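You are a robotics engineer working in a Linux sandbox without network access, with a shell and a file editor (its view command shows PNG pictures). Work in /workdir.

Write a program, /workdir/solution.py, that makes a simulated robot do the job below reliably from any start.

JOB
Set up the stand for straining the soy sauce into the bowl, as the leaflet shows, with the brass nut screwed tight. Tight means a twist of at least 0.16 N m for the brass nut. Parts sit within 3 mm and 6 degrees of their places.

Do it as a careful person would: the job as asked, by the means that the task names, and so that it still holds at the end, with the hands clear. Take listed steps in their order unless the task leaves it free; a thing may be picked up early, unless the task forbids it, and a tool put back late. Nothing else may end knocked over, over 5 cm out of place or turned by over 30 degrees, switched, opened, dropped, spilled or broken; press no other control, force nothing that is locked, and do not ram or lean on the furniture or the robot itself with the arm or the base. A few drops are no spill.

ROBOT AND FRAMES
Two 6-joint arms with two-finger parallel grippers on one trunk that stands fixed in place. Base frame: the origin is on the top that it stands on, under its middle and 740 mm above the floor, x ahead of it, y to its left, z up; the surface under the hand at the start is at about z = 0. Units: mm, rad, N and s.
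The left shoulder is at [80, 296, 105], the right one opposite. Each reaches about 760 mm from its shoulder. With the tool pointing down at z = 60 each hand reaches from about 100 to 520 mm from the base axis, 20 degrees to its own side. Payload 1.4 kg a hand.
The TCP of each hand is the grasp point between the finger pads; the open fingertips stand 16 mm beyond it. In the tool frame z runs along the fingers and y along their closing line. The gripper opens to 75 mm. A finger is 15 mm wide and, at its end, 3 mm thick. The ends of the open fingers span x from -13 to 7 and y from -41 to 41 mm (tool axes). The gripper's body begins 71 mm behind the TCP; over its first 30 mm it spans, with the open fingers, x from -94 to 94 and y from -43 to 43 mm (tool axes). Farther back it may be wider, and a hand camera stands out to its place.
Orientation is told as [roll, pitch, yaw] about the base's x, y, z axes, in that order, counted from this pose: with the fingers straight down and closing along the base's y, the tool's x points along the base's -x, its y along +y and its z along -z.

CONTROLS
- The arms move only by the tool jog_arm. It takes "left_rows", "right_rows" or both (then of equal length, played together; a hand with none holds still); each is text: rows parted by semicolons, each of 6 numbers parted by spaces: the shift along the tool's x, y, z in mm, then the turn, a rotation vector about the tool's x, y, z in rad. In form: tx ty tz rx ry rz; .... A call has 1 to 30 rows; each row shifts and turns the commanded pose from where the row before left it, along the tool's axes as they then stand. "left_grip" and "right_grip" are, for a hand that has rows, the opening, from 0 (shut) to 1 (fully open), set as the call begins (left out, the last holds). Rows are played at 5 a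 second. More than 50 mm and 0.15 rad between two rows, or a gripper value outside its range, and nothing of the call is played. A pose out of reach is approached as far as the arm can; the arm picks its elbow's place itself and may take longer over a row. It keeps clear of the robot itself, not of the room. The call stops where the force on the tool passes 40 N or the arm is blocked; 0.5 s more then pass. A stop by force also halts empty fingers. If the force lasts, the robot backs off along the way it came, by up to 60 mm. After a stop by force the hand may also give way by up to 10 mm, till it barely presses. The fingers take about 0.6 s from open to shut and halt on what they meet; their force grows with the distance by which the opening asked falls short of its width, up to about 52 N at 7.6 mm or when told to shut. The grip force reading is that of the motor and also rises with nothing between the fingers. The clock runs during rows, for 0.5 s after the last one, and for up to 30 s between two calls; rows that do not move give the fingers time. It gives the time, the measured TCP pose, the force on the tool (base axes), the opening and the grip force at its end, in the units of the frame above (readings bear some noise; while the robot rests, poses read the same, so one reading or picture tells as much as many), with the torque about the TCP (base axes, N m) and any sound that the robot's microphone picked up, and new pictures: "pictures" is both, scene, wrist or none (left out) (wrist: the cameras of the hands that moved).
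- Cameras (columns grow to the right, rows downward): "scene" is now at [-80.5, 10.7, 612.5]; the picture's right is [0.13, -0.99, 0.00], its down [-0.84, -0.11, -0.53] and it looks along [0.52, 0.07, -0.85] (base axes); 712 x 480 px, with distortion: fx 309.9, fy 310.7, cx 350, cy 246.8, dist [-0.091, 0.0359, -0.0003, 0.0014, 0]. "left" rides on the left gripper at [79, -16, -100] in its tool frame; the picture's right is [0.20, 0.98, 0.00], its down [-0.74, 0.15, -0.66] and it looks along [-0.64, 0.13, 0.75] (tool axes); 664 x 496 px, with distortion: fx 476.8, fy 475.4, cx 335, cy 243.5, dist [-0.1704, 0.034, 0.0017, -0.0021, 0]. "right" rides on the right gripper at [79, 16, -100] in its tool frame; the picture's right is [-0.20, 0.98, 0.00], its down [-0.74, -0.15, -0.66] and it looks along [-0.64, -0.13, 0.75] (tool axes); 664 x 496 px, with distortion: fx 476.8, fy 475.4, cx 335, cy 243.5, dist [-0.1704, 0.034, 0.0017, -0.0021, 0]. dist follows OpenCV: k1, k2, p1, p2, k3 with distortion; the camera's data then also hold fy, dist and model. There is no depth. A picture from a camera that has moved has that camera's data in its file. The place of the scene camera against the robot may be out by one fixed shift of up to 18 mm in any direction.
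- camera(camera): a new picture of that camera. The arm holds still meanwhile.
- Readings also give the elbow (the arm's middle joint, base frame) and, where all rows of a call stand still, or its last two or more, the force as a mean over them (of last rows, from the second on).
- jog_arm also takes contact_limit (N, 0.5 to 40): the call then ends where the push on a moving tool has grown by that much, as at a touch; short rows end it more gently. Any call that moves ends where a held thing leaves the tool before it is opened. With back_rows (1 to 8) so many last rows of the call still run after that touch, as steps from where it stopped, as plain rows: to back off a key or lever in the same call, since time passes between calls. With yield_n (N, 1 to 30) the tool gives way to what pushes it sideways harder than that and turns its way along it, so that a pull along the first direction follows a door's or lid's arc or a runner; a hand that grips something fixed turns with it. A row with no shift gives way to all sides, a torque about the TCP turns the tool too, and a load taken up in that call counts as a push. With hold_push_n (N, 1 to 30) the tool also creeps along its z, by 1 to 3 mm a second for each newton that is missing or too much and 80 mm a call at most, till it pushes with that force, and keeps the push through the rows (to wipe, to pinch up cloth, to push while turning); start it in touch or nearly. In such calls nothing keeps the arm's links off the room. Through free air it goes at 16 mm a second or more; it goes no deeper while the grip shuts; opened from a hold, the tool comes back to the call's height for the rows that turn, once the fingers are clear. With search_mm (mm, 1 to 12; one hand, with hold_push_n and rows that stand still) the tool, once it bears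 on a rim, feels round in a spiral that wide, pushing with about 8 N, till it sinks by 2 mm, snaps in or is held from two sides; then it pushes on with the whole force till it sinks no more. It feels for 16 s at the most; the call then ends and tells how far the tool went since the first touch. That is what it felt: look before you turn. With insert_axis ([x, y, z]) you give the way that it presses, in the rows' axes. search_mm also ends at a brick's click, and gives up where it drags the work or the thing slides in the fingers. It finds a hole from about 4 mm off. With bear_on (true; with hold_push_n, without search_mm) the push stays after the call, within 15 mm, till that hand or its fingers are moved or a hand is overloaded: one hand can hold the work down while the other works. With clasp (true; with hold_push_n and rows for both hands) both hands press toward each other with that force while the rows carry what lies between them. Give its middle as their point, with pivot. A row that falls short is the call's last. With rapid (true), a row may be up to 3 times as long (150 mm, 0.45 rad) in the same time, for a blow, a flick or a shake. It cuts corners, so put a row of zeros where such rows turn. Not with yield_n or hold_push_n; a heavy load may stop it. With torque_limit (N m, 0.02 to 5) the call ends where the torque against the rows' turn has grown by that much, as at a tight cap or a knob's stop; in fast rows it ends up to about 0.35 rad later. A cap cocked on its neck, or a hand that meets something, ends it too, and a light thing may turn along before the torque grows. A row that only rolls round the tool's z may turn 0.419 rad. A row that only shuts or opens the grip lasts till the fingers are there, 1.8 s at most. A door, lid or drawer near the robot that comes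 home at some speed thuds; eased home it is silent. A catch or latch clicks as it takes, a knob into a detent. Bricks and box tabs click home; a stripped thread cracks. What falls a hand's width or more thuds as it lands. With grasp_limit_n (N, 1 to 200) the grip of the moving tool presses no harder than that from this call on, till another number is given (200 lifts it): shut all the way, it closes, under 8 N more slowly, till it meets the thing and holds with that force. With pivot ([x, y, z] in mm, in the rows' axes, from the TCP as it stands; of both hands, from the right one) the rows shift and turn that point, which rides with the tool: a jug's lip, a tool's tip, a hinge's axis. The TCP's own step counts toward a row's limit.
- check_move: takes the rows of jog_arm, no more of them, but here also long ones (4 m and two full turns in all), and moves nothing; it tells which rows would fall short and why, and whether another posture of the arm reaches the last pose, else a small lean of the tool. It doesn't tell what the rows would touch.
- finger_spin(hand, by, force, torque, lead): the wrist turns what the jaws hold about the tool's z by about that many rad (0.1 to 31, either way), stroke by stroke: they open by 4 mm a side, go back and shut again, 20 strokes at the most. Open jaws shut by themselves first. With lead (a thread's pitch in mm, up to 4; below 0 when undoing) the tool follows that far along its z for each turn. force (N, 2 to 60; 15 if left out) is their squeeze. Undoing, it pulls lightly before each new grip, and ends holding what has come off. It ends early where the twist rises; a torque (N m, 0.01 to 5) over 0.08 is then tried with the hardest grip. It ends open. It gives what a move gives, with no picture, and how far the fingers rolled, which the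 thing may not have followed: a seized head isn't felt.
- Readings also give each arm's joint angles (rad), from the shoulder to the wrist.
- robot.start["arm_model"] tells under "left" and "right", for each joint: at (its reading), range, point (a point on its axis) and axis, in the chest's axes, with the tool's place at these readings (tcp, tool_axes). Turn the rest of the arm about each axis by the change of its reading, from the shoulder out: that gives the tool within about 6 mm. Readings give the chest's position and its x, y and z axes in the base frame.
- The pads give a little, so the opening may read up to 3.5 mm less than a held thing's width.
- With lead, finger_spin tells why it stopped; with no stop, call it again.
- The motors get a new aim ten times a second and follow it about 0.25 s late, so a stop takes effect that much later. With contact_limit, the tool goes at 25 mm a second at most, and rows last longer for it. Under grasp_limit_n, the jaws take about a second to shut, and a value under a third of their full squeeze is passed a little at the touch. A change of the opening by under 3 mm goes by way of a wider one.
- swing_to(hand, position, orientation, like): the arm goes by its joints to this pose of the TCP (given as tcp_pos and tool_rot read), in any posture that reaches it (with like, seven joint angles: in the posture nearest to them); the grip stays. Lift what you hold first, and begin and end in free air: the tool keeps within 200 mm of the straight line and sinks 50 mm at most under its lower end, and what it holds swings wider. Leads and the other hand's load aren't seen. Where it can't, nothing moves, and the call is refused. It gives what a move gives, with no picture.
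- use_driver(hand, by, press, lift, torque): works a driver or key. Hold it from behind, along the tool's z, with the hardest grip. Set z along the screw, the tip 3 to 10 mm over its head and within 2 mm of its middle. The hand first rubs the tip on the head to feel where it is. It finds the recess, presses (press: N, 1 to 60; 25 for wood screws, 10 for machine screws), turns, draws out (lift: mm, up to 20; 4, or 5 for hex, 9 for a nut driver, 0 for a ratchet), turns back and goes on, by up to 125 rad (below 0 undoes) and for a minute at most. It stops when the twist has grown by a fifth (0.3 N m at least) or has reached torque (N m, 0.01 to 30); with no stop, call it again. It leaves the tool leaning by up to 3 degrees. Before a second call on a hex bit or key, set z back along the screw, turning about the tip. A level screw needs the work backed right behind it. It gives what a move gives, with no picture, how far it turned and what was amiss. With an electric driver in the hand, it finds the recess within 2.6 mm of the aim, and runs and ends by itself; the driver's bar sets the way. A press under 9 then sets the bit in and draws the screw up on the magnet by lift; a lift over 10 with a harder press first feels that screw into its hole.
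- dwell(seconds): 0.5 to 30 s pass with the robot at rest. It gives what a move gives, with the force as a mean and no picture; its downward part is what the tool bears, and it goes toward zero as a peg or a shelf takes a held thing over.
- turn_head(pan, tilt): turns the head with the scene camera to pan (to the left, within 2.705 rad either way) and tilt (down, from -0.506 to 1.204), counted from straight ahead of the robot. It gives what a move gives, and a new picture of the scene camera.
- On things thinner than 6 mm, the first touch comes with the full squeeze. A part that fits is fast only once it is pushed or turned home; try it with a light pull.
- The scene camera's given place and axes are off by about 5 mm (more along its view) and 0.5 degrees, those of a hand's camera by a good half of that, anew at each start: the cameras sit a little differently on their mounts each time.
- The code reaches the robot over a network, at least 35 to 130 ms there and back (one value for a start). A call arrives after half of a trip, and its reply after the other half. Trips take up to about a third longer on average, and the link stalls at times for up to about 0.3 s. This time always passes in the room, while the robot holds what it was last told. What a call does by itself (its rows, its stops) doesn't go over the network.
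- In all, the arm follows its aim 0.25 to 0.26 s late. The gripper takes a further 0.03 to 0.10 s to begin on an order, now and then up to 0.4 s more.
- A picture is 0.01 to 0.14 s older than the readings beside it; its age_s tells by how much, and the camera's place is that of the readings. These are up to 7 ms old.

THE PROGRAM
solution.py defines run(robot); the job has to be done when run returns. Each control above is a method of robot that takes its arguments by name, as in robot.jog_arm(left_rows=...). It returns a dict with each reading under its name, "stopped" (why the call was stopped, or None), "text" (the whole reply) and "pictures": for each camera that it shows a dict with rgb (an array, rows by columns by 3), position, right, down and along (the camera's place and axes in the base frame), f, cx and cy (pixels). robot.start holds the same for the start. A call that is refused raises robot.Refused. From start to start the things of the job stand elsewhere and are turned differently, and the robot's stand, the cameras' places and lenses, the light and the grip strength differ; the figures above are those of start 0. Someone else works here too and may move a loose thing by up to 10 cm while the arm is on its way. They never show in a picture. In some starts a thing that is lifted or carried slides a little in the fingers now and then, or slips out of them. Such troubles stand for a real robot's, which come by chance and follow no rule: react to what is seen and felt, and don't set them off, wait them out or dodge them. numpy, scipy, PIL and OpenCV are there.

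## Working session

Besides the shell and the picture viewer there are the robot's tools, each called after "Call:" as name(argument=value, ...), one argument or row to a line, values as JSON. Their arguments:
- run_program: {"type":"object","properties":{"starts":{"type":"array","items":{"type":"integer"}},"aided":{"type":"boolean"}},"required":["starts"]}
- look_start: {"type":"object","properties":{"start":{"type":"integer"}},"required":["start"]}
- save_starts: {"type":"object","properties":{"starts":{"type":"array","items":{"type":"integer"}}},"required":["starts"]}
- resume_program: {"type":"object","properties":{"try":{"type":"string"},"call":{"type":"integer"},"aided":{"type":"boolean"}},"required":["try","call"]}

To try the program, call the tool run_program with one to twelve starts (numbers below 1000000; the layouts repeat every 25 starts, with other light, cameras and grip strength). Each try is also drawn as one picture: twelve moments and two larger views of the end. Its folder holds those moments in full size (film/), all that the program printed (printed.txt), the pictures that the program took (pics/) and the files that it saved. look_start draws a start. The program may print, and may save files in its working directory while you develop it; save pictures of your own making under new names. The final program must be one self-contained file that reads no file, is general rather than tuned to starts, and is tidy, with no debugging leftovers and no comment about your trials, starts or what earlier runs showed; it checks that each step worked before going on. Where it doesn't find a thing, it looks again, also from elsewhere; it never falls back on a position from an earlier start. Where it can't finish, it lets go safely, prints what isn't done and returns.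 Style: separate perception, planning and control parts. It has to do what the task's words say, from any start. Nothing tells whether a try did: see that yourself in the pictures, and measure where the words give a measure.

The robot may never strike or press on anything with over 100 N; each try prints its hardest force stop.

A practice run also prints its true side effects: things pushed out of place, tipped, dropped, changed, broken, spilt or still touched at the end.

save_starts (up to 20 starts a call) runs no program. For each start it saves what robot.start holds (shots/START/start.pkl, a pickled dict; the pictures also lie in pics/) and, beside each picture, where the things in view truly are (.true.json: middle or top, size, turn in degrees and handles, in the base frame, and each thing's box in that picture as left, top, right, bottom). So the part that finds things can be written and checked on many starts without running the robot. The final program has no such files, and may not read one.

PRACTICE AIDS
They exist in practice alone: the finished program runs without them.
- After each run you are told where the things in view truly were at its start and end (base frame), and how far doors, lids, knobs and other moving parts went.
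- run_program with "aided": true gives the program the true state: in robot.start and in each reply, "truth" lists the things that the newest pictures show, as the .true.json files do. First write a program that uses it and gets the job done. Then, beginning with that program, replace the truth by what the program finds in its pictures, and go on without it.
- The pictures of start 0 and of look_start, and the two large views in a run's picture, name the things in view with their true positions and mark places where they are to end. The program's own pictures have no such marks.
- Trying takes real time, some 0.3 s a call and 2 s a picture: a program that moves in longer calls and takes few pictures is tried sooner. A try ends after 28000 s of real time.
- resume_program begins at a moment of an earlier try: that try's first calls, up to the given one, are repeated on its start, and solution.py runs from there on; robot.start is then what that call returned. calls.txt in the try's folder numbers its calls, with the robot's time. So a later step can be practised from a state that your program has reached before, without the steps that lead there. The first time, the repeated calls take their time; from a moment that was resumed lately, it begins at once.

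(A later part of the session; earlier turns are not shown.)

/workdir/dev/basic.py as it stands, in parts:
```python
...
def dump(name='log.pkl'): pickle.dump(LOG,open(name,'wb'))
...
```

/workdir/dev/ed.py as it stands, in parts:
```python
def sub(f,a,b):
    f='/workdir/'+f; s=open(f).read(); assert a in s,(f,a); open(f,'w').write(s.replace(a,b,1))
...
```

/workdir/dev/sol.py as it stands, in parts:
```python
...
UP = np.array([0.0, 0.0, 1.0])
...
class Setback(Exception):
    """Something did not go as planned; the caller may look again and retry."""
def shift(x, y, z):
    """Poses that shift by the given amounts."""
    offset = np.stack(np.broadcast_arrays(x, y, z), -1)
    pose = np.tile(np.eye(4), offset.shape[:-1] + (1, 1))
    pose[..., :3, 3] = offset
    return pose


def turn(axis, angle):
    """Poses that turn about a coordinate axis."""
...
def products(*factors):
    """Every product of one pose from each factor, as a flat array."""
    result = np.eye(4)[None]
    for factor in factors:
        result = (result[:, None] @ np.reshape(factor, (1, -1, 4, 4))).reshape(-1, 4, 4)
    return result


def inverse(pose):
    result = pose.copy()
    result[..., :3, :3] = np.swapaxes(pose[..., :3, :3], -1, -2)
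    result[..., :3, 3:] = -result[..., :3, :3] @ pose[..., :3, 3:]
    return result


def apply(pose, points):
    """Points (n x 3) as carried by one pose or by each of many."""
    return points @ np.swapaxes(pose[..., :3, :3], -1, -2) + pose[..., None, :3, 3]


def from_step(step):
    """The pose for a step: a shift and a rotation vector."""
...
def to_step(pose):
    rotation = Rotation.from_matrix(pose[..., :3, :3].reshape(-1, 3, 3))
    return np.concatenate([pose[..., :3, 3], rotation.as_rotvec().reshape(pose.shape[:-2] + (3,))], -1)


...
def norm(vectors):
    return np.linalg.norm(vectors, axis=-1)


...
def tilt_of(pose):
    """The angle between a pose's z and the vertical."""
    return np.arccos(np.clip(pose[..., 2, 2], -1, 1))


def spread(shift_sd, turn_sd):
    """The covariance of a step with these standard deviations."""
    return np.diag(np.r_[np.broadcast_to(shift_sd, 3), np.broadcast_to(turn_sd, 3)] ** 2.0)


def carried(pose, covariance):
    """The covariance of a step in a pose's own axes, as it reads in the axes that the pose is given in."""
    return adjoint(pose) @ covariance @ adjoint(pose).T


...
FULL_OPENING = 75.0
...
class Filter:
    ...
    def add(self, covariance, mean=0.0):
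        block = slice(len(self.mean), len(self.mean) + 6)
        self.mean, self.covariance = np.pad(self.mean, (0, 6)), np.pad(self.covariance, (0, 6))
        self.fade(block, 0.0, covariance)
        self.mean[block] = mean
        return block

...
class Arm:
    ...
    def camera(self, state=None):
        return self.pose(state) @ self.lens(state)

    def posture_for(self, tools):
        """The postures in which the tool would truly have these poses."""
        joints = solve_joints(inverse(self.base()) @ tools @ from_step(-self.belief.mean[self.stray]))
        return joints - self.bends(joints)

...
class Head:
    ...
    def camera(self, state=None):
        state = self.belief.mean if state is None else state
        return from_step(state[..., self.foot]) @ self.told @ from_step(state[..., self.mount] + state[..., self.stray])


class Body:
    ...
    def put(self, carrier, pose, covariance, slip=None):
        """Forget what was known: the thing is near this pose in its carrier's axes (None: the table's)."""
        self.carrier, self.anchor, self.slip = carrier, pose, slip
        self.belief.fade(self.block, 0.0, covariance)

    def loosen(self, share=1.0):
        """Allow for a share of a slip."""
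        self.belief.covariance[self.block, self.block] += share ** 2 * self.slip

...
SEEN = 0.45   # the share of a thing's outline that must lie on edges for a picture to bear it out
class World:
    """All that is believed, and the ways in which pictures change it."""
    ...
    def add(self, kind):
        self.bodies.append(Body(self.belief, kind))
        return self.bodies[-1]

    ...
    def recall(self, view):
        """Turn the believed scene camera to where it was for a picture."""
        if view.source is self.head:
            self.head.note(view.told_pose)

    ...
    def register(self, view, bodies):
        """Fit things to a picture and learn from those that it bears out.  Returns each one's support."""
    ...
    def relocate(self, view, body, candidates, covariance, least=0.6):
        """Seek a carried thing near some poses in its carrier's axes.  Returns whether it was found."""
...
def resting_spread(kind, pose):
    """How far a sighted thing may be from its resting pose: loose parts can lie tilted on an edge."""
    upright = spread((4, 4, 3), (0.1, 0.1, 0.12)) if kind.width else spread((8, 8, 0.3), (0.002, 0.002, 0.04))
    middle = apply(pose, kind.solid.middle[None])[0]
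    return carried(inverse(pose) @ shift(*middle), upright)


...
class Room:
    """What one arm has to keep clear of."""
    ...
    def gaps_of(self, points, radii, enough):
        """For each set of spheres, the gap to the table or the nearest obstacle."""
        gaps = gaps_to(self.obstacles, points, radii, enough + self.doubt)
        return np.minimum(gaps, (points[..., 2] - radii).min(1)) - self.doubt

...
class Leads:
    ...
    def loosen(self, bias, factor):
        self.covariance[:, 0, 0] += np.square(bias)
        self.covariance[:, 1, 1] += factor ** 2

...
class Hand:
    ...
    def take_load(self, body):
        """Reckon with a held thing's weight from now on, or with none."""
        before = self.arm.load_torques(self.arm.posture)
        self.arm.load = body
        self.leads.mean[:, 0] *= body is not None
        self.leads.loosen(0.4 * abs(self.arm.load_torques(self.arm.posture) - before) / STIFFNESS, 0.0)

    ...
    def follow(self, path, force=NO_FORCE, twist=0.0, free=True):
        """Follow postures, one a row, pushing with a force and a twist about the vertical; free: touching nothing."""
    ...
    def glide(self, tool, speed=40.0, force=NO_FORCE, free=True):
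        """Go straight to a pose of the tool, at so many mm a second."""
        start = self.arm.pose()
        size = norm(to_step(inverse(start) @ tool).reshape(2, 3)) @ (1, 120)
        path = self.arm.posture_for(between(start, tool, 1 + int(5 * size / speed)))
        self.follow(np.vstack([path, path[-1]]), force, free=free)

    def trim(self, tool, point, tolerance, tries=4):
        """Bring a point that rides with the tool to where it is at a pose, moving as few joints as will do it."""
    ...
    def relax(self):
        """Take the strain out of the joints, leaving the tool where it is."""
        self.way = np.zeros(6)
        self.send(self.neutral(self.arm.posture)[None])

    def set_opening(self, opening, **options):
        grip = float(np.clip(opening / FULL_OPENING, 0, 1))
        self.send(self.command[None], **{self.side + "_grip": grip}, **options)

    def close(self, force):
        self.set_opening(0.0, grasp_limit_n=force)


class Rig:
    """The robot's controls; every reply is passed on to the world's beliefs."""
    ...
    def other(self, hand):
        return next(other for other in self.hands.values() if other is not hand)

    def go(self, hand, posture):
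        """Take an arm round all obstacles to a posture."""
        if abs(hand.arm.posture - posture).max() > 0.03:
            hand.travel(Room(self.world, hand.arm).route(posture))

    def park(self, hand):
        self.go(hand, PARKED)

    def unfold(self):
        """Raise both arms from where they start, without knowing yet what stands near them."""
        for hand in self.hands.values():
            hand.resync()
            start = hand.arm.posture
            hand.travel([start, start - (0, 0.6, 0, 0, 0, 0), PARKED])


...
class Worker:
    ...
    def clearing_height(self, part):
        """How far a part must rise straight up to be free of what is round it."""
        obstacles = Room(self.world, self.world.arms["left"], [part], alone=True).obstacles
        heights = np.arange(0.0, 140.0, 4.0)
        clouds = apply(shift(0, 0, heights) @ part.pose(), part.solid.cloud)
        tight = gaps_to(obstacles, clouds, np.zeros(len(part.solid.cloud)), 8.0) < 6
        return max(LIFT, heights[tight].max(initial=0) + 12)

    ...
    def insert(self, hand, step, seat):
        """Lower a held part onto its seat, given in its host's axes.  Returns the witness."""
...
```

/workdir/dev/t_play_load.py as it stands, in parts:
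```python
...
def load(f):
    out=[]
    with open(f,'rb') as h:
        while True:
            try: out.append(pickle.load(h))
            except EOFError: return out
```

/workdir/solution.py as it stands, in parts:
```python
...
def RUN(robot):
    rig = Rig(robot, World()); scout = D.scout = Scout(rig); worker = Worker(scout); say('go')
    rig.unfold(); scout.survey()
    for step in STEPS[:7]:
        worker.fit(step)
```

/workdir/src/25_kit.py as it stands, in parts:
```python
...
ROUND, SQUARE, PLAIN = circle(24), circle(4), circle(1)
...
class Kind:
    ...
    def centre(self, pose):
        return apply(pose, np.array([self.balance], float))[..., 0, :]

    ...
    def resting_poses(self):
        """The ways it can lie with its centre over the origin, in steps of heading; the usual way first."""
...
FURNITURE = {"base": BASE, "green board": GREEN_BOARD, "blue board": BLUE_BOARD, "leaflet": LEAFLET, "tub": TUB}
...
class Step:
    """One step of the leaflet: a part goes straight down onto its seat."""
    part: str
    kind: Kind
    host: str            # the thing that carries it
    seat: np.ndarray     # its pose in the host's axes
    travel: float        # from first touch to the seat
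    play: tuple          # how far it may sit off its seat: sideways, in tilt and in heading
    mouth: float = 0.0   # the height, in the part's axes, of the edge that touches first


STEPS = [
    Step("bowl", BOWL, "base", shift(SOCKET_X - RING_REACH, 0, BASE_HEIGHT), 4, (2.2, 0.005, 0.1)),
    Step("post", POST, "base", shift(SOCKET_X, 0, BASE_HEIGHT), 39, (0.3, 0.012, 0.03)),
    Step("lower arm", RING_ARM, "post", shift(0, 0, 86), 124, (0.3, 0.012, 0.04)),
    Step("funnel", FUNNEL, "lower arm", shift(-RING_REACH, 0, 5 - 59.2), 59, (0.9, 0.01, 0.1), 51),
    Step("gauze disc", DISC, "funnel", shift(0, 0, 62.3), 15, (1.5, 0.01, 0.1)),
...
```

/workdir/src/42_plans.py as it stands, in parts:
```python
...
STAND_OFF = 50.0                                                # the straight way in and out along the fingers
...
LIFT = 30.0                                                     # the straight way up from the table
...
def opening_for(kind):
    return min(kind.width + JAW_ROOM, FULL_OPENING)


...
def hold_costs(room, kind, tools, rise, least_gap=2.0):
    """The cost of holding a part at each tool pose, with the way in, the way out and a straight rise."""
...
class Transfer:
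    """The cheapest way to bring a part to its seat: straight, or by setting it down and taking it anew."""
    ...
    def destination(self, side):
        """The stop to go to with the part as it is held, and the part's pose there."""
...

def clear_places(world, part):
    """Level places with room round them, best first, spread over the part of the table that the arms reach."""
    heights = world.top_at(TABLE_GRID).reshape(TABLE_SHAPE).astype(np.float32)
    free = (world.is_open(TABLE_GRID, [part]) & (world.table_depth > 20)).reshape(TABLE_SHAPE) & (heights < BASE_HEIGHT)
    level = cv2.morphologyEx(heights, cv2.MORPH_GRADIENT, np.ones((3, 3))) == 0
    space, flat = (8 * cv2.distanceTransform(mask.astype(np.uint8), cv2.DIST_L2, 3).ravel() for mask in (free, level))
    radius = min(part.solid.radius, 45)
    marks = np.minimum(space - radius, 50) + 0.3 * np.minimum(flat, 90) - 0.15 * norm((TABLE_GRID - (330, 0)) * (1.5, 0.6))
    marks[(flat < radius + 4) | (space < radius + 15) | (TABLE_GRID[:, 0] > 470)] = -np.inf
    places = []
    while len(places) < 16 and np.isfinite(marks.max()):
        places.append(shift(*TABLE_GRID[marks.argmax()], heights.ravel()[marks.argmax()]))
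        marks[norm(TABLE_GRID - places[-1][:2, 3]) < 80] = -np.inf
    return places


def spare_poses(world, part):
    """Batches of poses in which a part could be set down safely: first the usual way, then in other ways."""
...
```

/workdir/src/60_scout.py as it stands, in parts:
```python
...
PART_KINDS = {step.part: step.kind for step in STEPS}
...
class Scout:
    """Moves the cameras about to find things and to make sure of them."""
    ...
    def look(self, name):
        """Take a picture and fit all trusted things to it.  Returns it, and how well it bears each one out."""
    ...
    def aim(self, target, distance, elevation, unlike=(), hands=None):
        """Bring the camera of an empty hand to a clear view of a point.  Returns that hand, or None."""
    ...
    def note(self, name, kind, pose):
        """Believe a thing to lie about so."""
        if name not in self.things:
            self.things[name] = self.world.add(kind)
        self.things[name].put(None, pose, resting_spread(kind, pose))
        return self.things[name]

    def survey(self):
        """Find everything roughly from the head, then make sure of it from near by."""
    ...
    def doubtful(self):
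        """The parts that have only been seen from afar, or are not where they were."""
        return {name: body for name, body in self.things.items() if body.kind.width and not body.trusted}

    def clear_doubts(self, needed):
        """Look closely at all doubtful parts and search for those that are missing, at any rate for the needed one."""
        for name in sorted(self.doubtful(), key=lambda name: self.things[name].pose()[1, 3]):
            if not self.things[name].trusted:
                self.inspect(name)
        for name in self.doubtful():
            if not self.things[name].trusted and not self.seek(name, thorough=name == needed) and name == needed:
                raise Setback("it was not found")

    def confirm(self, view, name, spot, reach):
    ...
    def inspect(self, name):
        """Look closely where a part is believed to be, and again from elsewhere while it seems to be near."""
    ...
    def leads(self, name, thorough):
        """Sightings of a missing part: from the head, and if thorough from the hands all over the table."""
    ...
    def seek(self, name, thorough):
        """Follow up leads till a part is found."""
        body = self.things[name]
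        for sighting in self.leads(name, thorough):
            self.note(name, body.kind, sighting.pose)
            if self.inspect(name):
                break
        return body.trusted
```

```bash
cd /workdir; cat > src/62_porter.py <<'EOF'
# =============================================================================
# The job: taking up, carrying and setting down
# =============================================================================

GRIP_FORCE = 28.0
EMPTY = 1.5                                         # the most that jaws read when shut on nothing
GRASPED = spread((2, 0.4, 2), (0.04, 0.06, 0.04))   # how far closing fingers may move a part (tool axes)
SLIDE = spread((4, 0.1, 4), (0.02, 0.1, 0.02))      # how far it may slide between them later
SWINGS = turn(Y, np.array([0, 0.25, -0.25, 0.5, -0.5, 0.8, -0.8]))


class Porter:
    """Takes parts up, carries them and sets them down, watching all the while."""

    def __init__(self, scout):
        self.scout, self.rig, self.world, self.things = scout, scout.rig, scout.world, scout.things

    def holder(self, part):
        """The hand that holds a part, if any."""
        return next((hand for hand in self.rig.hands.values() if hand.arm.load is part), None)

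    def grasp(self, hand, part, off_centre=0.0, force=GRIP_FORCE):
        """Shut the fingers on a part that stands so far off their middle."""
        relative = shift(0, -off_centre, 0) @ inverse(hand.arm.pose()) @ part.pose()
        hand.close(force)
        if not max(part.kind.width - 4.5, EMPTY) < hand.arm.opening < part.kind.width + 4:
            part.trusted = False
            hand.set_opening(opening_for(part.kind))
            raise Setback("the fingers did not close on it")
        part.put(hand.arm, relative, carried(inverse(relative), GRASPED), carried(inverse(relative), SLIDE))
        hand.take_load(part)

    def let_go(self, hand, carrier):
        """Open the fingers and draw them back; the part stays about where it is."""
        part, pose = hand.arm.load, hand.arm.load.pose()
        hand.take_load(None)
        part.put(carrier, pose if carrier is None else inverse(carrier.pose()) @ pose, resting_spread(part.kind, pose))
        hand.relax()
        hand.set_opening(opening_for(part.kind))
        with suppress(Setback):
            hand.glide(hand.arm.pose() @ shift(0, 0, -STAND_OFF), 70.0)

    def measure_hold(self, hand, cameras):
        """Measure anew how a part lies in the fingers.  Returns False where the pictures don't bear it out."""
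        part, supports = hand.arm.load, []
        if hand.arm.opening < EMPTY:
            raise Setback("it has left the fingers")
        part.loosen(0.06)
        for side in cameras:
            view, verdict = self.scout.look(side)
            if part in verdict:
                supports.append(verdict[part])
                if verdict[part] < 0.6 and self.world.relocate(
                        view, part, SWINGS @ part.relative(), part.slip, max(0.6, verdict[part] + 0.1)):
                    supports.append(1.0)
        return max(supports, default=1.0) >= SEEN

    def check_hold(self, hand, cameras=None):
        if not self.measure_hold(hand, cameras or [hand.side]):
            raise Setback("it has moved too far in the fingers")

    def pick(self, part, transfer):
        """Take a part from where it lies.  Returns the hand."""
        rise = max(LIFT, clearing_height(self.world, part))
        side, tool = transfer.pick(rise)
        hand, grip = self.rig.hands[side], inverse(part.pose()) @ tool
        self.rig.park(self.rig.other(hand))
        hand.set_opening(opening_for(part.kind))
        self.rig.go(hand, hand.arm.posture_for(tool @ shift(0, 0, -STAND_OFF)))
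        for back in (20.0, 0.0, 0.0):
            before = part.pose()
            if self.scout.look(side)[1].get(part, 0.0) < SEEN or norm((part.pose() - before)[:3, 3]) > 10:
                part.trusted = False
                raise Setback("it is not where it was")
            tool = part.pose() @ grip @ shift(0, 0, -back)
            if norm((tool - hand.arm.pose())[:3, 3]) > 4:
                hand.glide(tool)
            hand.trim(tool, np.zeros(3), 1.2 if back == 0 else 3.0)
        self.grasp(hand, part, (inverse(hand.arm.pose()) @ tool)[1, 3])
        hand.glide(shift(0, 0, rise) @ hand.arm.pose())
        self.check_hold(hand)
        return hand

    def carry(self, hand, pose):
        """Take a held part through free air to a pose."""
        self.rig.go(hand, hand.arm.posture_for(pose @ inverse(hand.arm.load.relative())))

    def set_down(self, hand, pose):
        """Stand a held part on a flat top."""
        part = hand.arm.load
        self.carry(hand, shift(0, 0, LIFT) @ pose)
        self.measure_hold(hand, [hand.side])
        tool = pose @ inverse(part.relative())
        hand.glide(shift(0, 0, 6) @ tool)
        hand.trim(shift(0, 0, 6) @ tool, np.zeros(3), 2.5)
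        hand.glide(shift(0, 0, -1.5) @ tool, 15.0, free=False)
        self.let_go(hand, None)
        part.trusted = self.scout.look(hand.side)[1].get(part, 0.0) >= 0.6

    def put_aside(self, hand):
        """Set a held part down wherever there is room for it."""
        part = hand.arm.load
        room = Room(self.world, hand.arm, [part], alone=True)
        self.rig.park(self.rig.other(hand))
        for batch in spare_poses(self.world, part):
            poses = products(batch, part.kind.symmetry)
            costs = hold_costs(room, part.kind, poses @ inverse(part.relative()), LIFT, least_gap=-1.0)
            if np.isfinite(costs).any():
                return self.set_down(hand, poses[costs.argmin()])
        raise Setback("there is no place to set it down")

    def bring(self, part, seat, rise):
        """Get a part into a hand that can reach its seat.  Returns the hand, and the part's pose on the seat."""
        for _ in range(4):
            hand = self.holder(part)
            if not hand:
                self.scout.clear_doubts(part)
            transfer = Transfer(self.world, part, seat, rise)
            hand = hand or self.pick(part, transfer)
            stop, pose = transfer.destination(hand.side)
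            if stop is transfer.seat:
                return hand, pose
            self.set_down(hand, pose)
        raise Setback("no grip brought it to its seat")
EOF
cat > src/64_fitting.py <<'EOF'
# =============================================================================
# The job: fitting a part
# =============================================================================

HOVER = 14.0   # the height over the mouth of a seat to which a part is carried
NUDGES = [(0, 0), (0, 0), (1.5, 0), (-1.5, 0), (0, 1.5), (0, -1.5)]
LIGHT_PUSHES, FIRM_PUSHES = (0.8, 2.5), (2.5, 4.5, 7.0)


class Insertion:
    """Lowers a held part onto its seat, under the eyes of the other hand's camera."""

    def __init__(self, porter, hand, step, pose):
        self.porter, self.hand, self.step = porter, hand, step
        self.part, self.host = hand.arm.load, porter.things[step.host]
        self.seat = inverse(self.host.pose()) @ pose
        self.cameras = [hand.side]

    def tool_at(self, height, nudge=(0, 0)):
        return self.host.pose() @ shift(*nudge, height) @ self.seat @ inverse(self.part.relative())

    @property
    def tip(self):
        """The middle of the edge that touches first, in tool axes."""
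        return (self.part.relative() @ inverse(self.seat) @ self.step.bearing)[:3, 3]

    @property
    def height(self):
        """How far the part is over its seat."""
        return (inverse(self.host.pose() @ self.step.bearing) @ self.hand.arm.pose() @ shift(*self.tip))[2, 3]

    def watch(self):
        self.porter.check_hold(self.hand, self.cameras)

    def approach(self):
        """Carry the part over its seat, and have it looked at there from two sides."""
        self.porter.carry(self.hand, self.tool_at(self.step.travel + HOVER) @ self.part.relative())
        self.watch()
        witness, arm = self.porter.rig.other(self.hand), self.hand.arm
        mouth = (self.host.pose() @ self.step.bearing)[:3, 3] + self.step.travel * UP
        unlike = [arm.pose()[:3, 1]]
        witness.set_opening(FULL_OPENING)
        for _ in range(2):
            found = self.porter.scout.aim(mouth, 220.0, 0.3, unlike, [witness])
            self.cameras = [self.hand.side] + [witness.side] * bool(found)
            self.porter.measure_hold(self.hand, self.cameras[1:])
            unlike = [witness.arm.camera()[:3, 2], arm.camera()[:3, 2]]

    def line_up(self, nudge):
        """Bring the part just over the mouth of its seat."""
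        for height, tolerance in ((6.0, 1.2), (3.5, 0.7)):
            tool = self.tool_at(self.step.travel + height, nudge)
            if norm((tool - self.hand.arm.pose())[:3, 3]) > 5:
                self.hand.glide(tool, 25.0)
            self.hand.trim(tool, self.tip, tolerance)
            self.watch()
        self.hand.trim(self.tool_at(self.step.travel + 3.5, nudge), self.tip, 0.7)

    def lower_to(self, height, pushes, nudge=(0, 0)):
        """Go down to a height, easing the part in where it sticks.  Returns whether it got there."""
        self.hand.glide(self.tool_at(height, nudge), 10.0 + 0.6 * abs(self.height - height), free=False)
        self.watch()
        for push in pushes:
            if self.height < max(height, 0) + 1.5:
                break
            self.wiggle(self.tool_at(max(self.height - 2, height)), push)
            self.watch()
        return self.height < max(height, 0) + 2.5

    def wiggle(self, tool, push):
        """Bear down gently while feeling round in a widening and narrowing spiral, and twisting a little."""
        phases = np.arange(1, 25) / 24
        radii, angles = 3.0 * np.sin(np.pi * phases) ** 0.7, 6 * np.pi * phases
        tip = shift(*(tool @ shift(*self.tip))[:3, 3])
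        twists = tip @ turn(Z, 0.05 * np.sin(4 * np.pi * phases)) @ inverse(tip)
        tools = shift(radii * np.cos(angles), radii * np.sin(angles), 0) @ twists @ tool
        self.hand.follow(self.hand.arm.posture_for(tools), force=-push * UP, free=False)
        self.hand.relax()

    def descend(self, nudge):
        """Go just into the mouth, then by stages to a little beyond the seat.  Returns whether it got there."""
        entered = self.step.travel - min(8.0, 0.4 * self.step.travel)
        stages = np.linspace(entered, -1.0, 2 + int(entered / 45))[1:]
        return (self.lower_to(entered, LIGHT_PUSHES, nudge)
                and all(self.lower_to(height, FIRM_PUSHES) or self.lower_to(height, FIRM_PUSHES[1:]) for height in stages))

    def run(self):
        self.approach()
        for nudge in NUDGES:
            self.line_up(nudge)
            if self.descend(nudge):
                return self.porter.let_go(self.hand, self.host)
        raise Setback("it would not go onto its seat")
EOF
cat > src/70_job.py <<'EOF'
# =============================================================================
# The job: the leaflet's steps
# =============================================================================

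TRIES = 7


class Assembler:
    """Works through the leaflet, checks each step and sets right what goes wrong."""

    def __init__(self, robot):
        self.world = World()
        self.rig = Rig(robot, self.world)
        self.scout = Scout(self.rig)
        self.porter = Porter(self.scout)
        self.things = self.scout.things

    def seat_error(self, step):
        """The step from a part's seat to where it is, about the edge that bears; its symmetry is allowed for."""
        part = self.things[step.part]
        errors = to_step(inverse(self.things[step.host].pose() @ step.bearing)
                         @ part.pose() @ part.kind.symmetry @ shift(0, 0, step.mouth))
        return errors[norm(errors[:, 3:]).argmin()] * (1, 1, 1, 1, 1, part.kind.symmetry is not ROUND)

    def sits(self, step):
        error = self.seat_error(step)
        return (norm(error[:2]) < step.play[0] + 2.5 and abs(error[2]) < 1.8
                and norm(error[3:5]) < 0.05 and abs(error[5]) < 0.085)

    def views_of_seat(self, step, cameras):
        """The cameras that stand ready, then some more that are brought to look from other sides."""
        yield from cameras
        unlike = [self.world.arms[side].camera()[:3, 2] for side in cameras]
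        for _ in range(2):
            hand = self.scout.aim((self.things[step.host].pose() @ step.bearing)[:3, 3], 200.0, 0.45, unlike)
            if hand:
                unlike.append(hand.arm.camera()[:3, 2])
                yield hand.side

    def check_seat(self, step, cameras):
        """Make sure by pictures that a part sits on its seat, and from then on believe it held there."""
        part, host, about = self.things[step.part], self.things[step.host], shift(0, 0, step.mouth)
        part.put(host, part.relative(), carried(about, spread(3, 0.07)))
        part.trusted, support = True, 0.0
        for count, side in enumerate(self.views_of_seat(step, cameras), 1):
            view, verdict = self.scout.look(side)
            support = max(support, verdict.get(part, 0.0))
            if count >= len(cameras) and support >= SEEN and self.sits(step):
                sideways, tilt, heading = step.play
                play = carried(about, spread((sideways, sideways, 0.2), (tilt, tilt, heading)))
                part.put(host, step.seat @ turn(Z, self.seat_error(step)[5]), play / 2, play)
                self.world.register(view, [part])
                return
        error = self.seat_error(step)
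        self.scout.note(step.part, part.kind, part.pose()).trusted = support >= 0.6
        raise Setback(f"it lies {norm(error[:3]):.1f} mm and {np.degrees(norm(error[3:])):.0f} degrees off its seat")

    def trace_fall(self, hand, step):
        """Find out whether a part that has left the fingers fell onto its seat or hangs over it."""
        part, host = hand.arm.load, self.things[step.host]
        self.porter.let_go(hand, host)
        bearing = (host.pose() @ step.bearing)[:3, 3]
        x, y, _ = part.kind.centre(part.pose())
        if norm((part.pose() - host.pose() @ step.seat)[:2, 3]) < 30:
            seer = self.scout.aim(bearing + step.travel / 2 * UP, 200.0 + step.travel, 0.5)
            candidates = shift(0, 0, np.arange(0, step.travel + 8, 8)) @ step.seat
            part.trusted = False
            if seer and self.world.relocate(self.scout.look(seer.side)[0], part, candidates, spread(3, 0.06), 0.7):
                return
        self.scout.note(step.part, part.kind, shift(x, y, 0) @ part.kind.resting_poses[0][0]).trusted = False

    def recover(self, step, regrasp):
        """After a setback, bring a part that was in a hand to a state from which the step can begin anew."""
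        part = self.things[step.part]
        hand = self.porter.holder(part)
        if not hand:
            return
        hand.close(GRIP_FORCE)
        if hand.arm.opening < EMPTY:
            return self.trace_fall(hand, step)
        held = self.porter.measure_hold(hand, [hand.side])
        hand.glide(shift(0, 0, clearing_height(self.world, part)) @ hand.arm.pose())
        if regrasp or not held:
            self.porter.put_aside(hand)

    def fit(self, step):
        """One try at a step."""
        part, host, cameras = self.things[step.part], self.things[step.host], []
        if part.carrier is not host:
            hand, pose = self.porter.bring(part, host.pose() @ step.seat, step.travel + HOVER)
            insertion = Insertion(self.porter, hand, step, pose)
            insertion.run()
            cameras = insertion.cameras
        self.check_seat(step, cameras)

    def complete(self, step):
        """Try a step till it has worked."""
        for attempt in range(TRIES):
            try:
                self.recover(step, regrasp=attempt % 2 == 0)
                return self.fit(step)
            except Setback as setback:
                print(f"{step.part}: {setback}")
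        raise Setback(f"the {step.part} could not be fitted")

    def withdraw(self, step):
        """Set down what is held, and take both hands clear."""
        for _ in range(3):
            with suppress(Setback):
                self.recover(step, regrasp=True)
        for hand in list(self.rig.hands.values()) * 2:
            with suppress(Setback):
                self.rig.park(hand)


def run(robot):
    assembler, left = Assembler(robot), list(STEPS)
    try:
        assembler.rig.unfold()
        assembler.scout.survey()
        while left:
            assembler.complete(left[0])
            left.pop(0)
    except Setback as setback:
        print(f"Stopped: {setback}.  Not done: {', '.join(step.part for step in left)}.")
    assembler.withdraw((left or STEPS)[0])
EOF
rm src/62_worker.py
python3 - <<'EOF'
import sys; sys.path.insert(0,'dev')
from ed import *
sub('src/25_kit.py','''of the edge that touches first
''','''of the edge that touches first

    @property
    def bearing(self):
        """The pose of that edge on the seat, in the host's axes."""
        return self.seat @ shift(0, 0, self.mouth)
''')
sub('src/42_plans.py','''def clear_places(''','''def clearing_height(world, part):
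    """How far a part must rise straight up to be free of the table and of what is round it."""
    heights = np.arange(0.0, 140.0, 4.0)
    room = Room(world, world.arms["left"], [part], alone=True)
    clouds = apply(shift(0, 0, heights) @ part.pose(), part.solid.cloud)
    return heights[room.gaps_of(clouds, np.zeros(clouds.shape[1]), 8.0) < 6].max(initial=-12) + 12


def clear_places(''')
sub('src/60_scout.py','''        for name in self.doubtful():
            if not self.things[name].trusted and not self.seek(name, thorough=name == needed) and name == needed:
                raise Setback("it was not found")
''','''        for name, body in self.doubtful().items():
            if not body.trusted:
                self.seek(name, thorough=body is needed)
        if not needed.trusted:
            raise Setback("it was not found")
''')
sub('src/60_scout.py','''            if self.inspect(name):
                break
        return body.trusted
''','''            if self.inspect(name):
                return
''')
EOF
cat > dev/x_dev.py <<'EOF'
# ---- development wrapper: logs, checkpoints
import pickle, time, traceback, io, sys
np.set_printoptions(precision=1, suppress=True, linewidth=200)
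class D: n=0; log=None; rec=None; t=0; scout=None; t0=time.time(); pic=None; truth={}; step=STEPS[0]
def say(*a):
    if D.log is None: D.log=open('log.txt','w'); D.rec=open('rec.pkl','wb')
    print(f'[{D.n} {D.t:.0f}s]',*a,file=D.log,flush=True)
def nm(b): return next((k for k,v in D.scout.things.items() if v is b),'?')
def wrap(cls,name):
    def deco(f):
        old=getattr(cls,name); setattr(cls,name,lambda self,*a,**k: f(old,self,*a,**k))
    return deco
@wrap(Scout,'__init__')
def _(old,self,rig):
    old(self,rig); D.scout=self; say('start')
@wrap(Rig,'call')
def _(old,self,control,**k):
    D.n+=1; r=old(self,control,**k); D.t=r.get('t',D.t)
    if r.get('pictures'): D.pic=(D.n,list(r['pictures'])[0])
    if r.get('stopped'): say('STOPPED',r['stopped'])
    for line in r.get('text','').split('\n'):
        if 'sound' in line.lower() or 'heard' in line.lower(): say('SOUND',line)
    if D.rec: pickle.dump(dict(k='call',n=D.n,control=control,args=k,rep={a:b for a,b in r.items() if a not in('pictures',)},cmd={s:h.command for s,h in self.hands.items()},post={s:h.arm.posture for s,h in self.hands.items()}),D.rec)
    return r
@wrap(World,'register')
def _(old,self,view,bodies,*a,**k):
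    self.recall(view); c0=view.source.camera(); t0=time.time()
    v=old(self,view,bodies,*a,**k); c1=view.source.camera()
    held=''
    for b in bodies:
        if isinstance(b.carrier,Arm) and b in v: held+=f' held {to_step(b.anchor@from_step(self.belief.mean[b.block])@inverse(b.anchor))*[1,1,1,1e3,1e3,1e3]}'
    say('  reg',D.pic,to_step(inverse(c0)@c1)*[1,1,1,1e3,1e3,1e3],f'{time.time()-t0:.1f}s',' '.join(f'{nm(b)[:7]}:{s:.2f}' for b,s in v.items()),held)
    pickle.dump(dict(k='reg',pic=D.pic,cam=c1,bodies=[(nm(b),b.pose()) for b in self.bodies],verdict={nm(b):s for b,s in v.items()},tools={s:(a.pose(),a.opening) for s,a in self.arms.items()}),D.rec); D.rec.flush()
    return v
@wrap(World,'relocate')
def _(old,self,view,body,*a,**k):
    p=body.pose(); r=old(self,view,body,*a,**k); say('RELOCATE',nm(body),r,to_step(inverse(p)@body.pose())*[1,1,1,1e3,1e3,1e3]); return r
@wrap(Body,'loosen')
def _(old,self,share=1.0):
    if share==1: say('SLIP',nm(self))
    old(self,share)
@wrap(World,'align_fingers')
def _(old,self,arm,p):
    s=old(self,arm,p); say('fingers',arm.side,f'{s:.2f}',self.belief.mean[arm.mount]*[1,1,1,1e3,1e3,1e3]); return s
@wrap(Scout,'note')
def _(old,self,name,kind,p):
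    say('note',name,kind.centre(p),f'tilt {tilt_of(p):.2f}'); return old(self,name,kind,p)
@wrap(Scout,'confirm')
def _(old,self,view,name,*a):
    s=old(self,view,name,*a); say('confirm',name,f'{s:.2f}',self.things[name].trusted); return s
@wrap(Scout,'seek')
def _(old,self,name,thorough):
    say('SEEK',name,thorough); return old(self,name,thorough)
@wrap(Scout,'aim')
def _(old,self,*a,**k):
    h=old(self,*a,**k)
    if h: c=h.arm.camera(); say('aim',h.side,a[0],'dir',np.round(c[:3,2],2).tolist(),f'range {norm(c[:3,3]-a[0]):.0f}')
    else: say('NO VIEWPOINT',a[0])
    return h
def err(h,tool):
    p=h.arm.pose(); return np.r_[p[:3,3]-tool[:3,3],to_step(p@inverse(tool))[3:]*1e3]
@wrap(Hand,'glide')
def _(old,self,tool,*a,**k):
    d=tool[:3,3]-self.arm.pose()[:3,3]; old(self,tool,*a,**k); say('glide',self.side,d,'err',err(self,tool),'F',self.rig.reply[self.side+'_force'],self.arm.opening)
@wrap(Hand,'trim')
def _(old,self,tool,point,*a,**k):
    n=D.n; old(self,tool,point,*a,**k); say('trim',D.n-n,'err',(apply(self.arm.pose(),point[None])-apply(tool,point[None]))[0],err(self,tool)[3:],'bias',self.leads.mean[:,0]*1e3,'f',np.round(self.leads.mean[:,1],2).tolist())
@wrap(Hand,'travel')
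def _(old,self,c):
    old(self,c); say('travel',self.side,len(c),np.round(c[-1],2).tolist(),'short',(c[-1]-self.arm.posture)*1e3)
@wrap(Hand,'set_opening')
def _(old,self,o,**k):
    old(self,o,**k); say('opening',self.side,o,'->',self.arm.opening,self.rig.reply[self.side+'_gripper_force'])
@wrap(Insertion,'wiggle')
def _(old,self,tool,push):
    p=self.hand.arm.pose(); old(self,tool,push); say('WIGGLE',push,err(self.hand,p))
@wrap(Insertion,'line_up')
def _(old,self,nudge):
    say('LINEUP',nudge); old(self,nudge)
@wrap(Porter,'measure_hold')
def _(old,self,h,c):
    r=old(self,h,c); p=h.arm.load; st=D.step; off=inverse(self.things[st.host].pose()@st.seat)@p.pose()
    g=inverse(p.relative()); say('hold',nm(p),r,'tcp',g[:3,3],'z',np.round(g[:3,2],2).tolist(),'| off',apply(off,np.array([(0,0,st.mouth)]))[0]-(0,0,st.mouth),off[:2,2]*1e3,f'yaw {np.arctan2(off[1,0],off[0,0])*1e3:.0f}'); return r
@wrap(Porter,'set_down')
def _(old,self,h,p):
    say('SETDOWN',p[:3,3],f'tilt {tilt_of(p):.2f}'); old(self,h,p)
@wrap(Assembler,'sits')
def _(old,self,st):
    r=old(self,st); say('seat',st.part,r,self.seat_error(st)*[1,1,1,1e3,1e3,1e3]); return r
@wrap(Assembler,'complete')
def _(old,self,st):
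    D.step=st; say('=====',st.part); old(self,st); say('DONE',st.part,f'real {time.time()-D.t0:.0f}s'); checkpoint(st.part.split()[0])
@wrap(Scout,'survey')
def _(old,self):
    say('survey'); old(self); checkpoint('survey')
_oi=Setback.__init__
def _si(self,*a): _oi(self,*a); say('SETBACK',*a)
Setback.__init__=_si
KINDS=[*FURNITURE.values(),*PART_KINDS.values()]
def checkpoint(tag):
    s=D.scout; W=s.world; ref=lambda c: None if c is None else c.side if isinstance(c,Arm) else nm(c)
    pickle.dump(dict(n=D.n,mean=W.belief.mean,cov=W.belief.covariance,white=W.white,depth=W.table_depth,told=W.head.told,
        bodies=[(nm(b),KINDS.index(b.kind),ref(b.carrier),b.anchor,b.trusted,b.slip) for b in W.bodies],
        arms={k:(a.readings,a.lag,a.opening,ref(a.load),a.looks) for k,a in W.arms.items()},
        hands={k:(h.command,h.way,h.leads.mean,h.leads.covariance) for k,h in s.rig.hands.items()}),open(f'ck_{tag}.pkl','wb'))
    say('CHECKPOINT',tag,D.n)
def restore(robot,path):
    c=pickle.load(open(path,'rb')) if isinstance(path,str) else pickle.loads(path)
    class R0:
        start=robot.start if 'left_joint angles' in robot.start else robot.dwell(seconds=.5)
        def __getattr__(s,k): return getattr(robot,k)
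    A=Assembler(R0()); W,s,rig=A.world,A.scout,A.rig; D.n=c['n']+('left_joint angles' not in robot.start); say('restored')
    for name,k,*_ in c['bodies']: s.things[name]=W.add(KINDS[k])
    get=lambda r: None if r is None else W.arms.get(r) or s.things[r]
    for name,_,car,anchor,tr,slip in c['bodies']: b=s.things[name]; b.carrier,b.anchor,b.trusted,b.slip=get(car),anchor,tr,slip
    W.belief.mean,W.belief.covariance,W.white,W.table_depth,W.head.told=c['mean'],c['cov'],c['white'],c['depth'],c['told']
    for k,a in W.arms.items(): a.readings,a.lag,a.opening,l,a.looks=c['arms'][k]; a.load=get(l)
    for k,h in rig.hands.items(): h.command,h.way,h.leads.mean,h.leads.covariance=c['hands'][k]
    return A
_run=run
def run(robot):
    try: (RUN if 'RUN' in globals() else _run)(robot)
    except BaseException as e:
        say(traceback.format_exc()); print(traceback.format_exc()[-600:])
    print(f'end {D.n} calls {D.t:.0f}s real {time.time()-D.t0:.0f}s')
EOF
cat > dev/x_a.py <<'EOF'
del STEPS[7:]
EOF
python3 build.py dev/x_dev.py dev/x_a.py; cd dev; python3 -c "import sol"; python3 -m pyflakes sol.py 2>&1 | head; sed -n 1,60p t_plan.py
```

```text
python3.13: No module named pyflakes
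from tru import *
import sys
def world_of(s):
    W=World(); TH={}
    for t in truth(survey_log(s)):
        k=KN[t['name']]; b=W.add(k); b.trusted=k not in (TUB,LEAFLET); b.name=t['name']; b.put(None,tpose(t),spread(1,.01)); TH.setdefault(k,[]).append(b)
    gb=TH[GREEN_BOARD][0].pose()[:3,3]
    for k,o in ((BASE,(-5,-250)),(LEAFLET,(255,-440)),(TUB,(80,-760))):
        if k not in TH: b=W.add(k); b.trusted=k is BASE; b.put(None,shift(gb[0]+o[0],gb[1]+o[1],0),spread(1,.01)); TH[k]=[b]
    for a in W.arms.values(): a.note(PARKED.copy(),np.zeros(6),75); a.looks=9
    g=TABLE_GRID; W.table_depth=np.minimum(np.minimum(g[:,0]-20,700-g[:,0]),780-abs(g[:,1]))
    return W,TH
def desc(k,g):
    z=g[:3,2]; return f'lean {np.degrees(np.arccos(-z[2])):.0f} tcp {g[:3,3].round(0)}'
if __name__=='__main__':
  for st in STEPS:
    t0=time.time(); print(st.part,len(grips_for(st.kind)[0]),f'{time.time()-t0:.1f}s')
  for s in map(int,sys.argv[1:]):
    W,TH=world_of(s); N={'base':TH[BASE][0]}; print('== layout',s,N['base'].pose()[:2,3])
    for st in STEPS:
        if not TH.get(st.kind): print('  missing',st.part); b=W.add(st.kind); b.put(N[st.host],st.seat,spread(1,.01)); N[st.part]=b; continue
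        b=N[st.part]=TH[st.kind].pop(0); t0=time.time(); out=''
        try:
            T=Transfer(W,b,N[st.host].pose()@st.seat,st.travel+12); nf={sd:int(np.isfinite(v).sum()) for sd,v in T.onward.items()}
            for it in range(3):
                side,tool=T.pick(LIFT+(20 if st.kind is POST else 0)); a=W.arms[side]
                R=Room(W,a); a.opening=opening_for(st.kind); q=R.postures(tool@shift(0,0,-STAND_OFF)); r1=R.route(q)
                g0=Room(W,a,[b]).gaps(R.postures(tool)[None],a.opening)[0]
                b.put(a,inverse(tool)@b.pose(),spread(1,.01)); a.load=b; a.note(a.posture_for(shift(0,0,LIFT+(20 if st.kind is POST else 0))@tool),np.zeros(6),st.kind.width)
                stop,pose=T.destination(side); t2=pose@inverse(b.relative()); R=Room(W,a); q2=R.postures(shift(0,0,stop.rise)@t2); r2=R.route(q2)
                out+=f' {side[0]} {desc(st.kind,inverse(b.relative()))} gap {g0:.0f}/{R.gaps(R.postures(t2)[None],opening_for(st.kind))[0]:.0f} az {np.degrees(np.arctan2(t2[1,2],t2[0,2])):.0f} q {q2} r{len(r1)}{len(r2)}'
                if st.kind is NUT: out+=f' stroke {np.diff(longest_stroke(R,NUT,pose,inverse(b.relative())))}'
                if stop is T.seat:
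                    a.note(q2,np.zeros(6),st.kind.width); o=W.arms['left' if side=='right' else 'right']
                    tg=pose[:3,3]+st.travel*UP; vp=viewpoints(Room(W,o),tg,220,.3,[a.camera()[:3,2]])
                    if vp: c=Room(W,o).tools(vp[0][1])@o.lens(); d=tg-c[:3,3]; out+=f' wit {vp[0][0]:.1f} d{norm(d):.0f} el{np.degrees(np.arcsin(-unit(d)[2])):.0f} x{np.degrees(np.arccos(unit(d)@a.camera()[:3,2])):.0f} r{len(Room(W,o).route(vp[0][1]))}'
                    else: out+=' NOWIT'
                a.load=None; b.put(None,pose,spread(1,.01)); a.note(a.posture_for(t2@shift(0,0,-STAND_OFF)),np.zeros(6),opening_for(st.kind)); out+=f' back{len(Room(W,a).route(PARKED))}'; a.note(PARKED.copy(),np.zeros(6),75)
                if stop is T.seat: break
                out+=' REGRASP'
        except Setback as e: out+=f' FAIL {e}'
        for a in W.arms.values(): a.load=None; a.note(PARKED.copy(),np.zeros(6),75)
        b.put(N[st.host],st.seat,spread(1,.01))
        print(f'  {st.part:10s} {time.time()-t0:.1f}s',list(nf.values()),out,flush=True)
```

Call:
run_program(
  starts=[0,2,6,8],
)

```text
start 0: the program ran to its end; ended at 705 s after 411 calls; force stops 0; side effects: none; picture: runs/017_start0/film.png
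truly, at the start (base frame, mm): catch bowl middle [133.0, -111.0, 21.0], turned -105.0 degrees; square post middle [450.0, 235.0, 113.0], turned -90.0 degrees; ring arm middle [359.0, 466.0, 29.0], turned 22.0 degrees; steel funnel middle [465.0, -66.0, 47.0], turned 143.0 degrees; gauze disc middle [451.0, -296.0, 24.0], turned 18.0 degrees; red spacer middle [496.0, 170.0, 10.0], turned -70.0 degrees; ring arm middle [363.0, 315.0, 30.0], turned -90.0 degrees; strainer cup middle [280.0, -116.0, 30.0], turned 90.0 degrees; seed basket middle [240.0, -355.0, 17.0], turned -18.0 degrees; brass nut middle [240.0, 325.0, 17.0], turned 39.0 degrees; teal t-shirt middle [437.0, -435.0, 41.0]; blue board middle [365.0, -180.0, 16.0], turned -90.0 degrees; green board middle [365.0, 320.0, 17.0], turned -90.0 degrees; washing tub middle [445.0, -440.0, 35.0], turned 0.0 degrees; slate base middle [360.0, 70.0, 30.0], turned -90.0 degrees; blue straining cloth middle [591.0, 332.0, 15.0]
truly, at the end (base frame, mm): catch bowl middle [325.0, 70.0, 41.0], turned -74.0 degrees; square post middle [429.0, 70.0, 125.0], turned -90.0 degrees; ring arm middle [366.0, 71.0, 191.0], turned -90.0 degrees; steel funnel middle [326.0, 70.0, 89.0], turned 140.0 degrees; gauze disc middle [326.0, 70.0, 129.0], turned 84.0 degrees; red spacer middle [429.0, 71.0, 160.0], turned 0.0 degrees; ring arm middle [367.0, 70.0, 127.0], turned -90.0 degrees; strainer cup middle [280.0, -116.0, 30.0], turned 90.0 degrees; seed basket middle [240.0, -355.0, 17.0], turned -18.0 degrees; brass nut middle [240.0, 325.0, 17.0], turned 39.0 degrees
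spacer: it is not where it was
end 411 calls 705s real 940s

start 2: the program ran to its end; ended at 730 s after 406 calls; force stops 0; side effects: none; picture: runs/017_start2/film.png
truly, at the start (base frame, mm): catch bowl middle [438.0, -262.0, 29.0], turned 14.0 degrees; square post middle [434.0, 246.0, 113.0], turned -88.0 degrees; ring arm middle [348.0, 432.0, 30.0], turned -82.0 degrees; steel funnel middle [458.0, -57.0, 47.0], turned -14.0 degrees; gauze disc middle [364.0, -84.0, 24.0], turned 24.0 degrees; red spacer middle [228.0, 166.0, 12.0], turned 89.0 degrees; ring arm middle [343.0, 323.0, 30.0], turned -88.0 degrees; strainer cup middle [194.0, -178.0, 22.0], turned -144.0 degrees; seed basket middle [315.0, -288.0, 25.0], turned -55.0 degrees; brass nut middle [206.0, 85.0, 9.0], turned 40.0 degrees; green board middle [346.0, 328.0, 17.0], turned -88.0 degrees; blue board middle [365.0, -180.0, 16.0], turned -90.0 degrees; teal t-shirt middle [437.0, -435.0, 41.0]; washing tub middle [445.0, -440.0, 35.0], turned 0.0 degrees; slate base middle [360.0, 70.0, 30.0], turned -90.0 degrees; straining stand leaflet middle [618.0, -104.0, 133.0], turned -88.0 degrees
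truly, at the end (base frame, mm): catch bowl middle [324.0, 71.0, 41.0], turned 67.0 degrees; square post middle [429.0, 69.0, 125.0], turned -90.0 degrees; ring arm middle [367.0, 69.0, 127.0], turned -90.0 degrees; steel funnel middle [325.0, 68.0, 89.0], turned 1.0 degrees; gauze disc middle [325.0, 68.0, 129.0], turned 24.0 degrees; red spacer middle [429.0, 69.0, 160.0], turned -90.0 degrees; ring arm middle [366.0, 69.0, 191.0], turned -90.0 degrees; strainer cup middle [194.0, -178.0, 22.0], turned -144.0 degrees; seed basket middle [315.0, -288.0, 25.0], turned -55.0 degrees; brass nut middle [206.0, 85.0, 9.0], turned 40.0 degrees
spacer: it is not where it was
end 406 calls 730s real 997s

start 6: the program ran to its end; ended at 704 s after 396 calls; force stops 0; side effects: none; picture: runs/017_start6/film.png
truly, at the start (base frame, mm): catch bowl middle [420.0, -435.0, 29.0], turned -90.0 degrees; square post middle [450.0, 35.0, 113.0], turned -90.0 degrees; ring arm middle [295.0, 228.0, 30.0], turned -69.0 degrees; steel funnel middle [140.0, -433.0, 39.0], turned 177.0 degrees; gauze disc middle [324.0, -332.0, 24.0], turned 74.0 degrees; red spacer middle [319.0, 14.0, 18.0], turned 149.0 degrees; ring arm middle [201.0, 45.0, 27.0], turned -34.0 degrees; strainer cup middle [176.0, -247.0, 22.0], turned 71.0 degrees; seed basket middle [316.0, -410.0, 25.0], turned 5.0 degrees; brass nut middle [478.0, 304.0, 9.0], turned -136.0 degrees; blue board middle [365.0, -380.0, 16.0], turned -90.0 degrees; slate base middle [360.0, -130.0, 30.0], turned -90.0 degrees; green board middle [365.0, 120.0, 17.0], turned -90.0 degrees; straining stand leaflet middle [620.0, -320.0, 133.0], turned -90.0 degrees; white muslin middle [631.0,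 327.0, 17.0]; blue straining cloth middle [591.0, 132.0, 15.0]
truly, at the end (base frame, mm): catch bowl middle [324.0, -129.0, 41.0], turned -44.0 degrees; square post middle [429.0, -130.0, 125.0], turned -90.0 degrees; ring arm middle [367.0, -130.0, 127.0], turned -90.0 degrees; steel funnel middle [325.0, -131.0, 89.0], turned -68.0 degrees; gauze disc middle [325.0, -130.0, 129.0], turned 108.0 degrees; red spacer middle [429.0, -130.0, 160.0], turned 90.0 degrees; ring arm middle [366.0, -131.0, 191.0], turned -90.0 degrees; strainer cup middle [176.0, -247.0, 22.0], turned 71.0 degrees; seed basket middle [316.0, -410.0, 25.0], turned 5.0 degrees; brass nut middle [478.0, 304.0, 9.0], turned -136.0 degrees
end 396 calls 704s real 964s

start 8: the program ran to its end; ended at 1050 s after 504 calls; force stops 0; side effects: none; picture: runs/017_start8/film.png
truly, at the start (base frame, mm): catch bowl middle [420.0, -485.0, 29.0], turned -90.0 degrees; square post middle [450.0, -15.0, 113.0], turned -90.0 degrees; ring arm middle [295.0, 186.0, 30.0], turned -122.0 degrees; steel funnel middle [447.0, -333.0, 47.0], turned 135.0 degrees; gauze disc middle [351.0, -328.0, 24.0], turned 98.0 degrees; red spacer middle [192.0, 1.0, 10.0], turned 7.0 degrees; ring arm middle [363.0, 65.0, 30.0], turned -90.0 degrees; strainer cup middle [220.0, -465.0, 30.0], turned -137.0 degrees; seed basket middle [246.0, -595.0, 17.0], turned -58.0 degrees; brass nut middle [398.0, 1.0, 17.0], turned -75.0 degrees; slate base middle [360.0, -180.0, 30.0], turned -90.0 degrees; blue board middle [365.0, -430.0, 16.0], turned -90.0 degrees; straining stand leaflet middle [610.0, -364.0, 133.0], turned -89.0 degrees; green board middle [365.0, 70.0, 17.0],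 turned -90.0 degrees; white muslin middle [631.0, 277.0, 17.0]; blue straining cloth middle [591.0, 82.0, 15.0]
truly, at the end (base frame, mm): catch bowl middle [326.0, -180.0, 41.0], turned -24.0 degrees; square post middle [429.0, -180.0, 125.0], turned -90.0 degrees; ring arm middle [367.0, -180.0, 127.0], turned -90.0 degrees; steel funnel middle [325.0, -181.0, 89.0], turned 44.0 degrees; gauze disc middle [324.0, -174.0, 131.0], turned 142.0 degrees; red spacer middle [192.0, 1.0, 10.0], turned 7.0 degrees; ring arm middle [308.0, 33.0, 30.0], turned -94.0 degrees; brass nut middle [398.0, 1.0, 17.0], turned -75.0 degrees
gauze disc: it lies 1.8 mm and 0 degrees off its seat
gauze disc: no way was found to hold it
gauze disc: no way was found to hold it
gauze disc: no way was found to hold it
gauze disc: no way was found to hold it
gauze disc: no way was found to hold it
gauze disc: no way was found to hold it
Stopped: the gauze disc could not be fitted.  Not done: gauze disc, spacer, upper arm.
end 504 calls 1050s real 1624s
```

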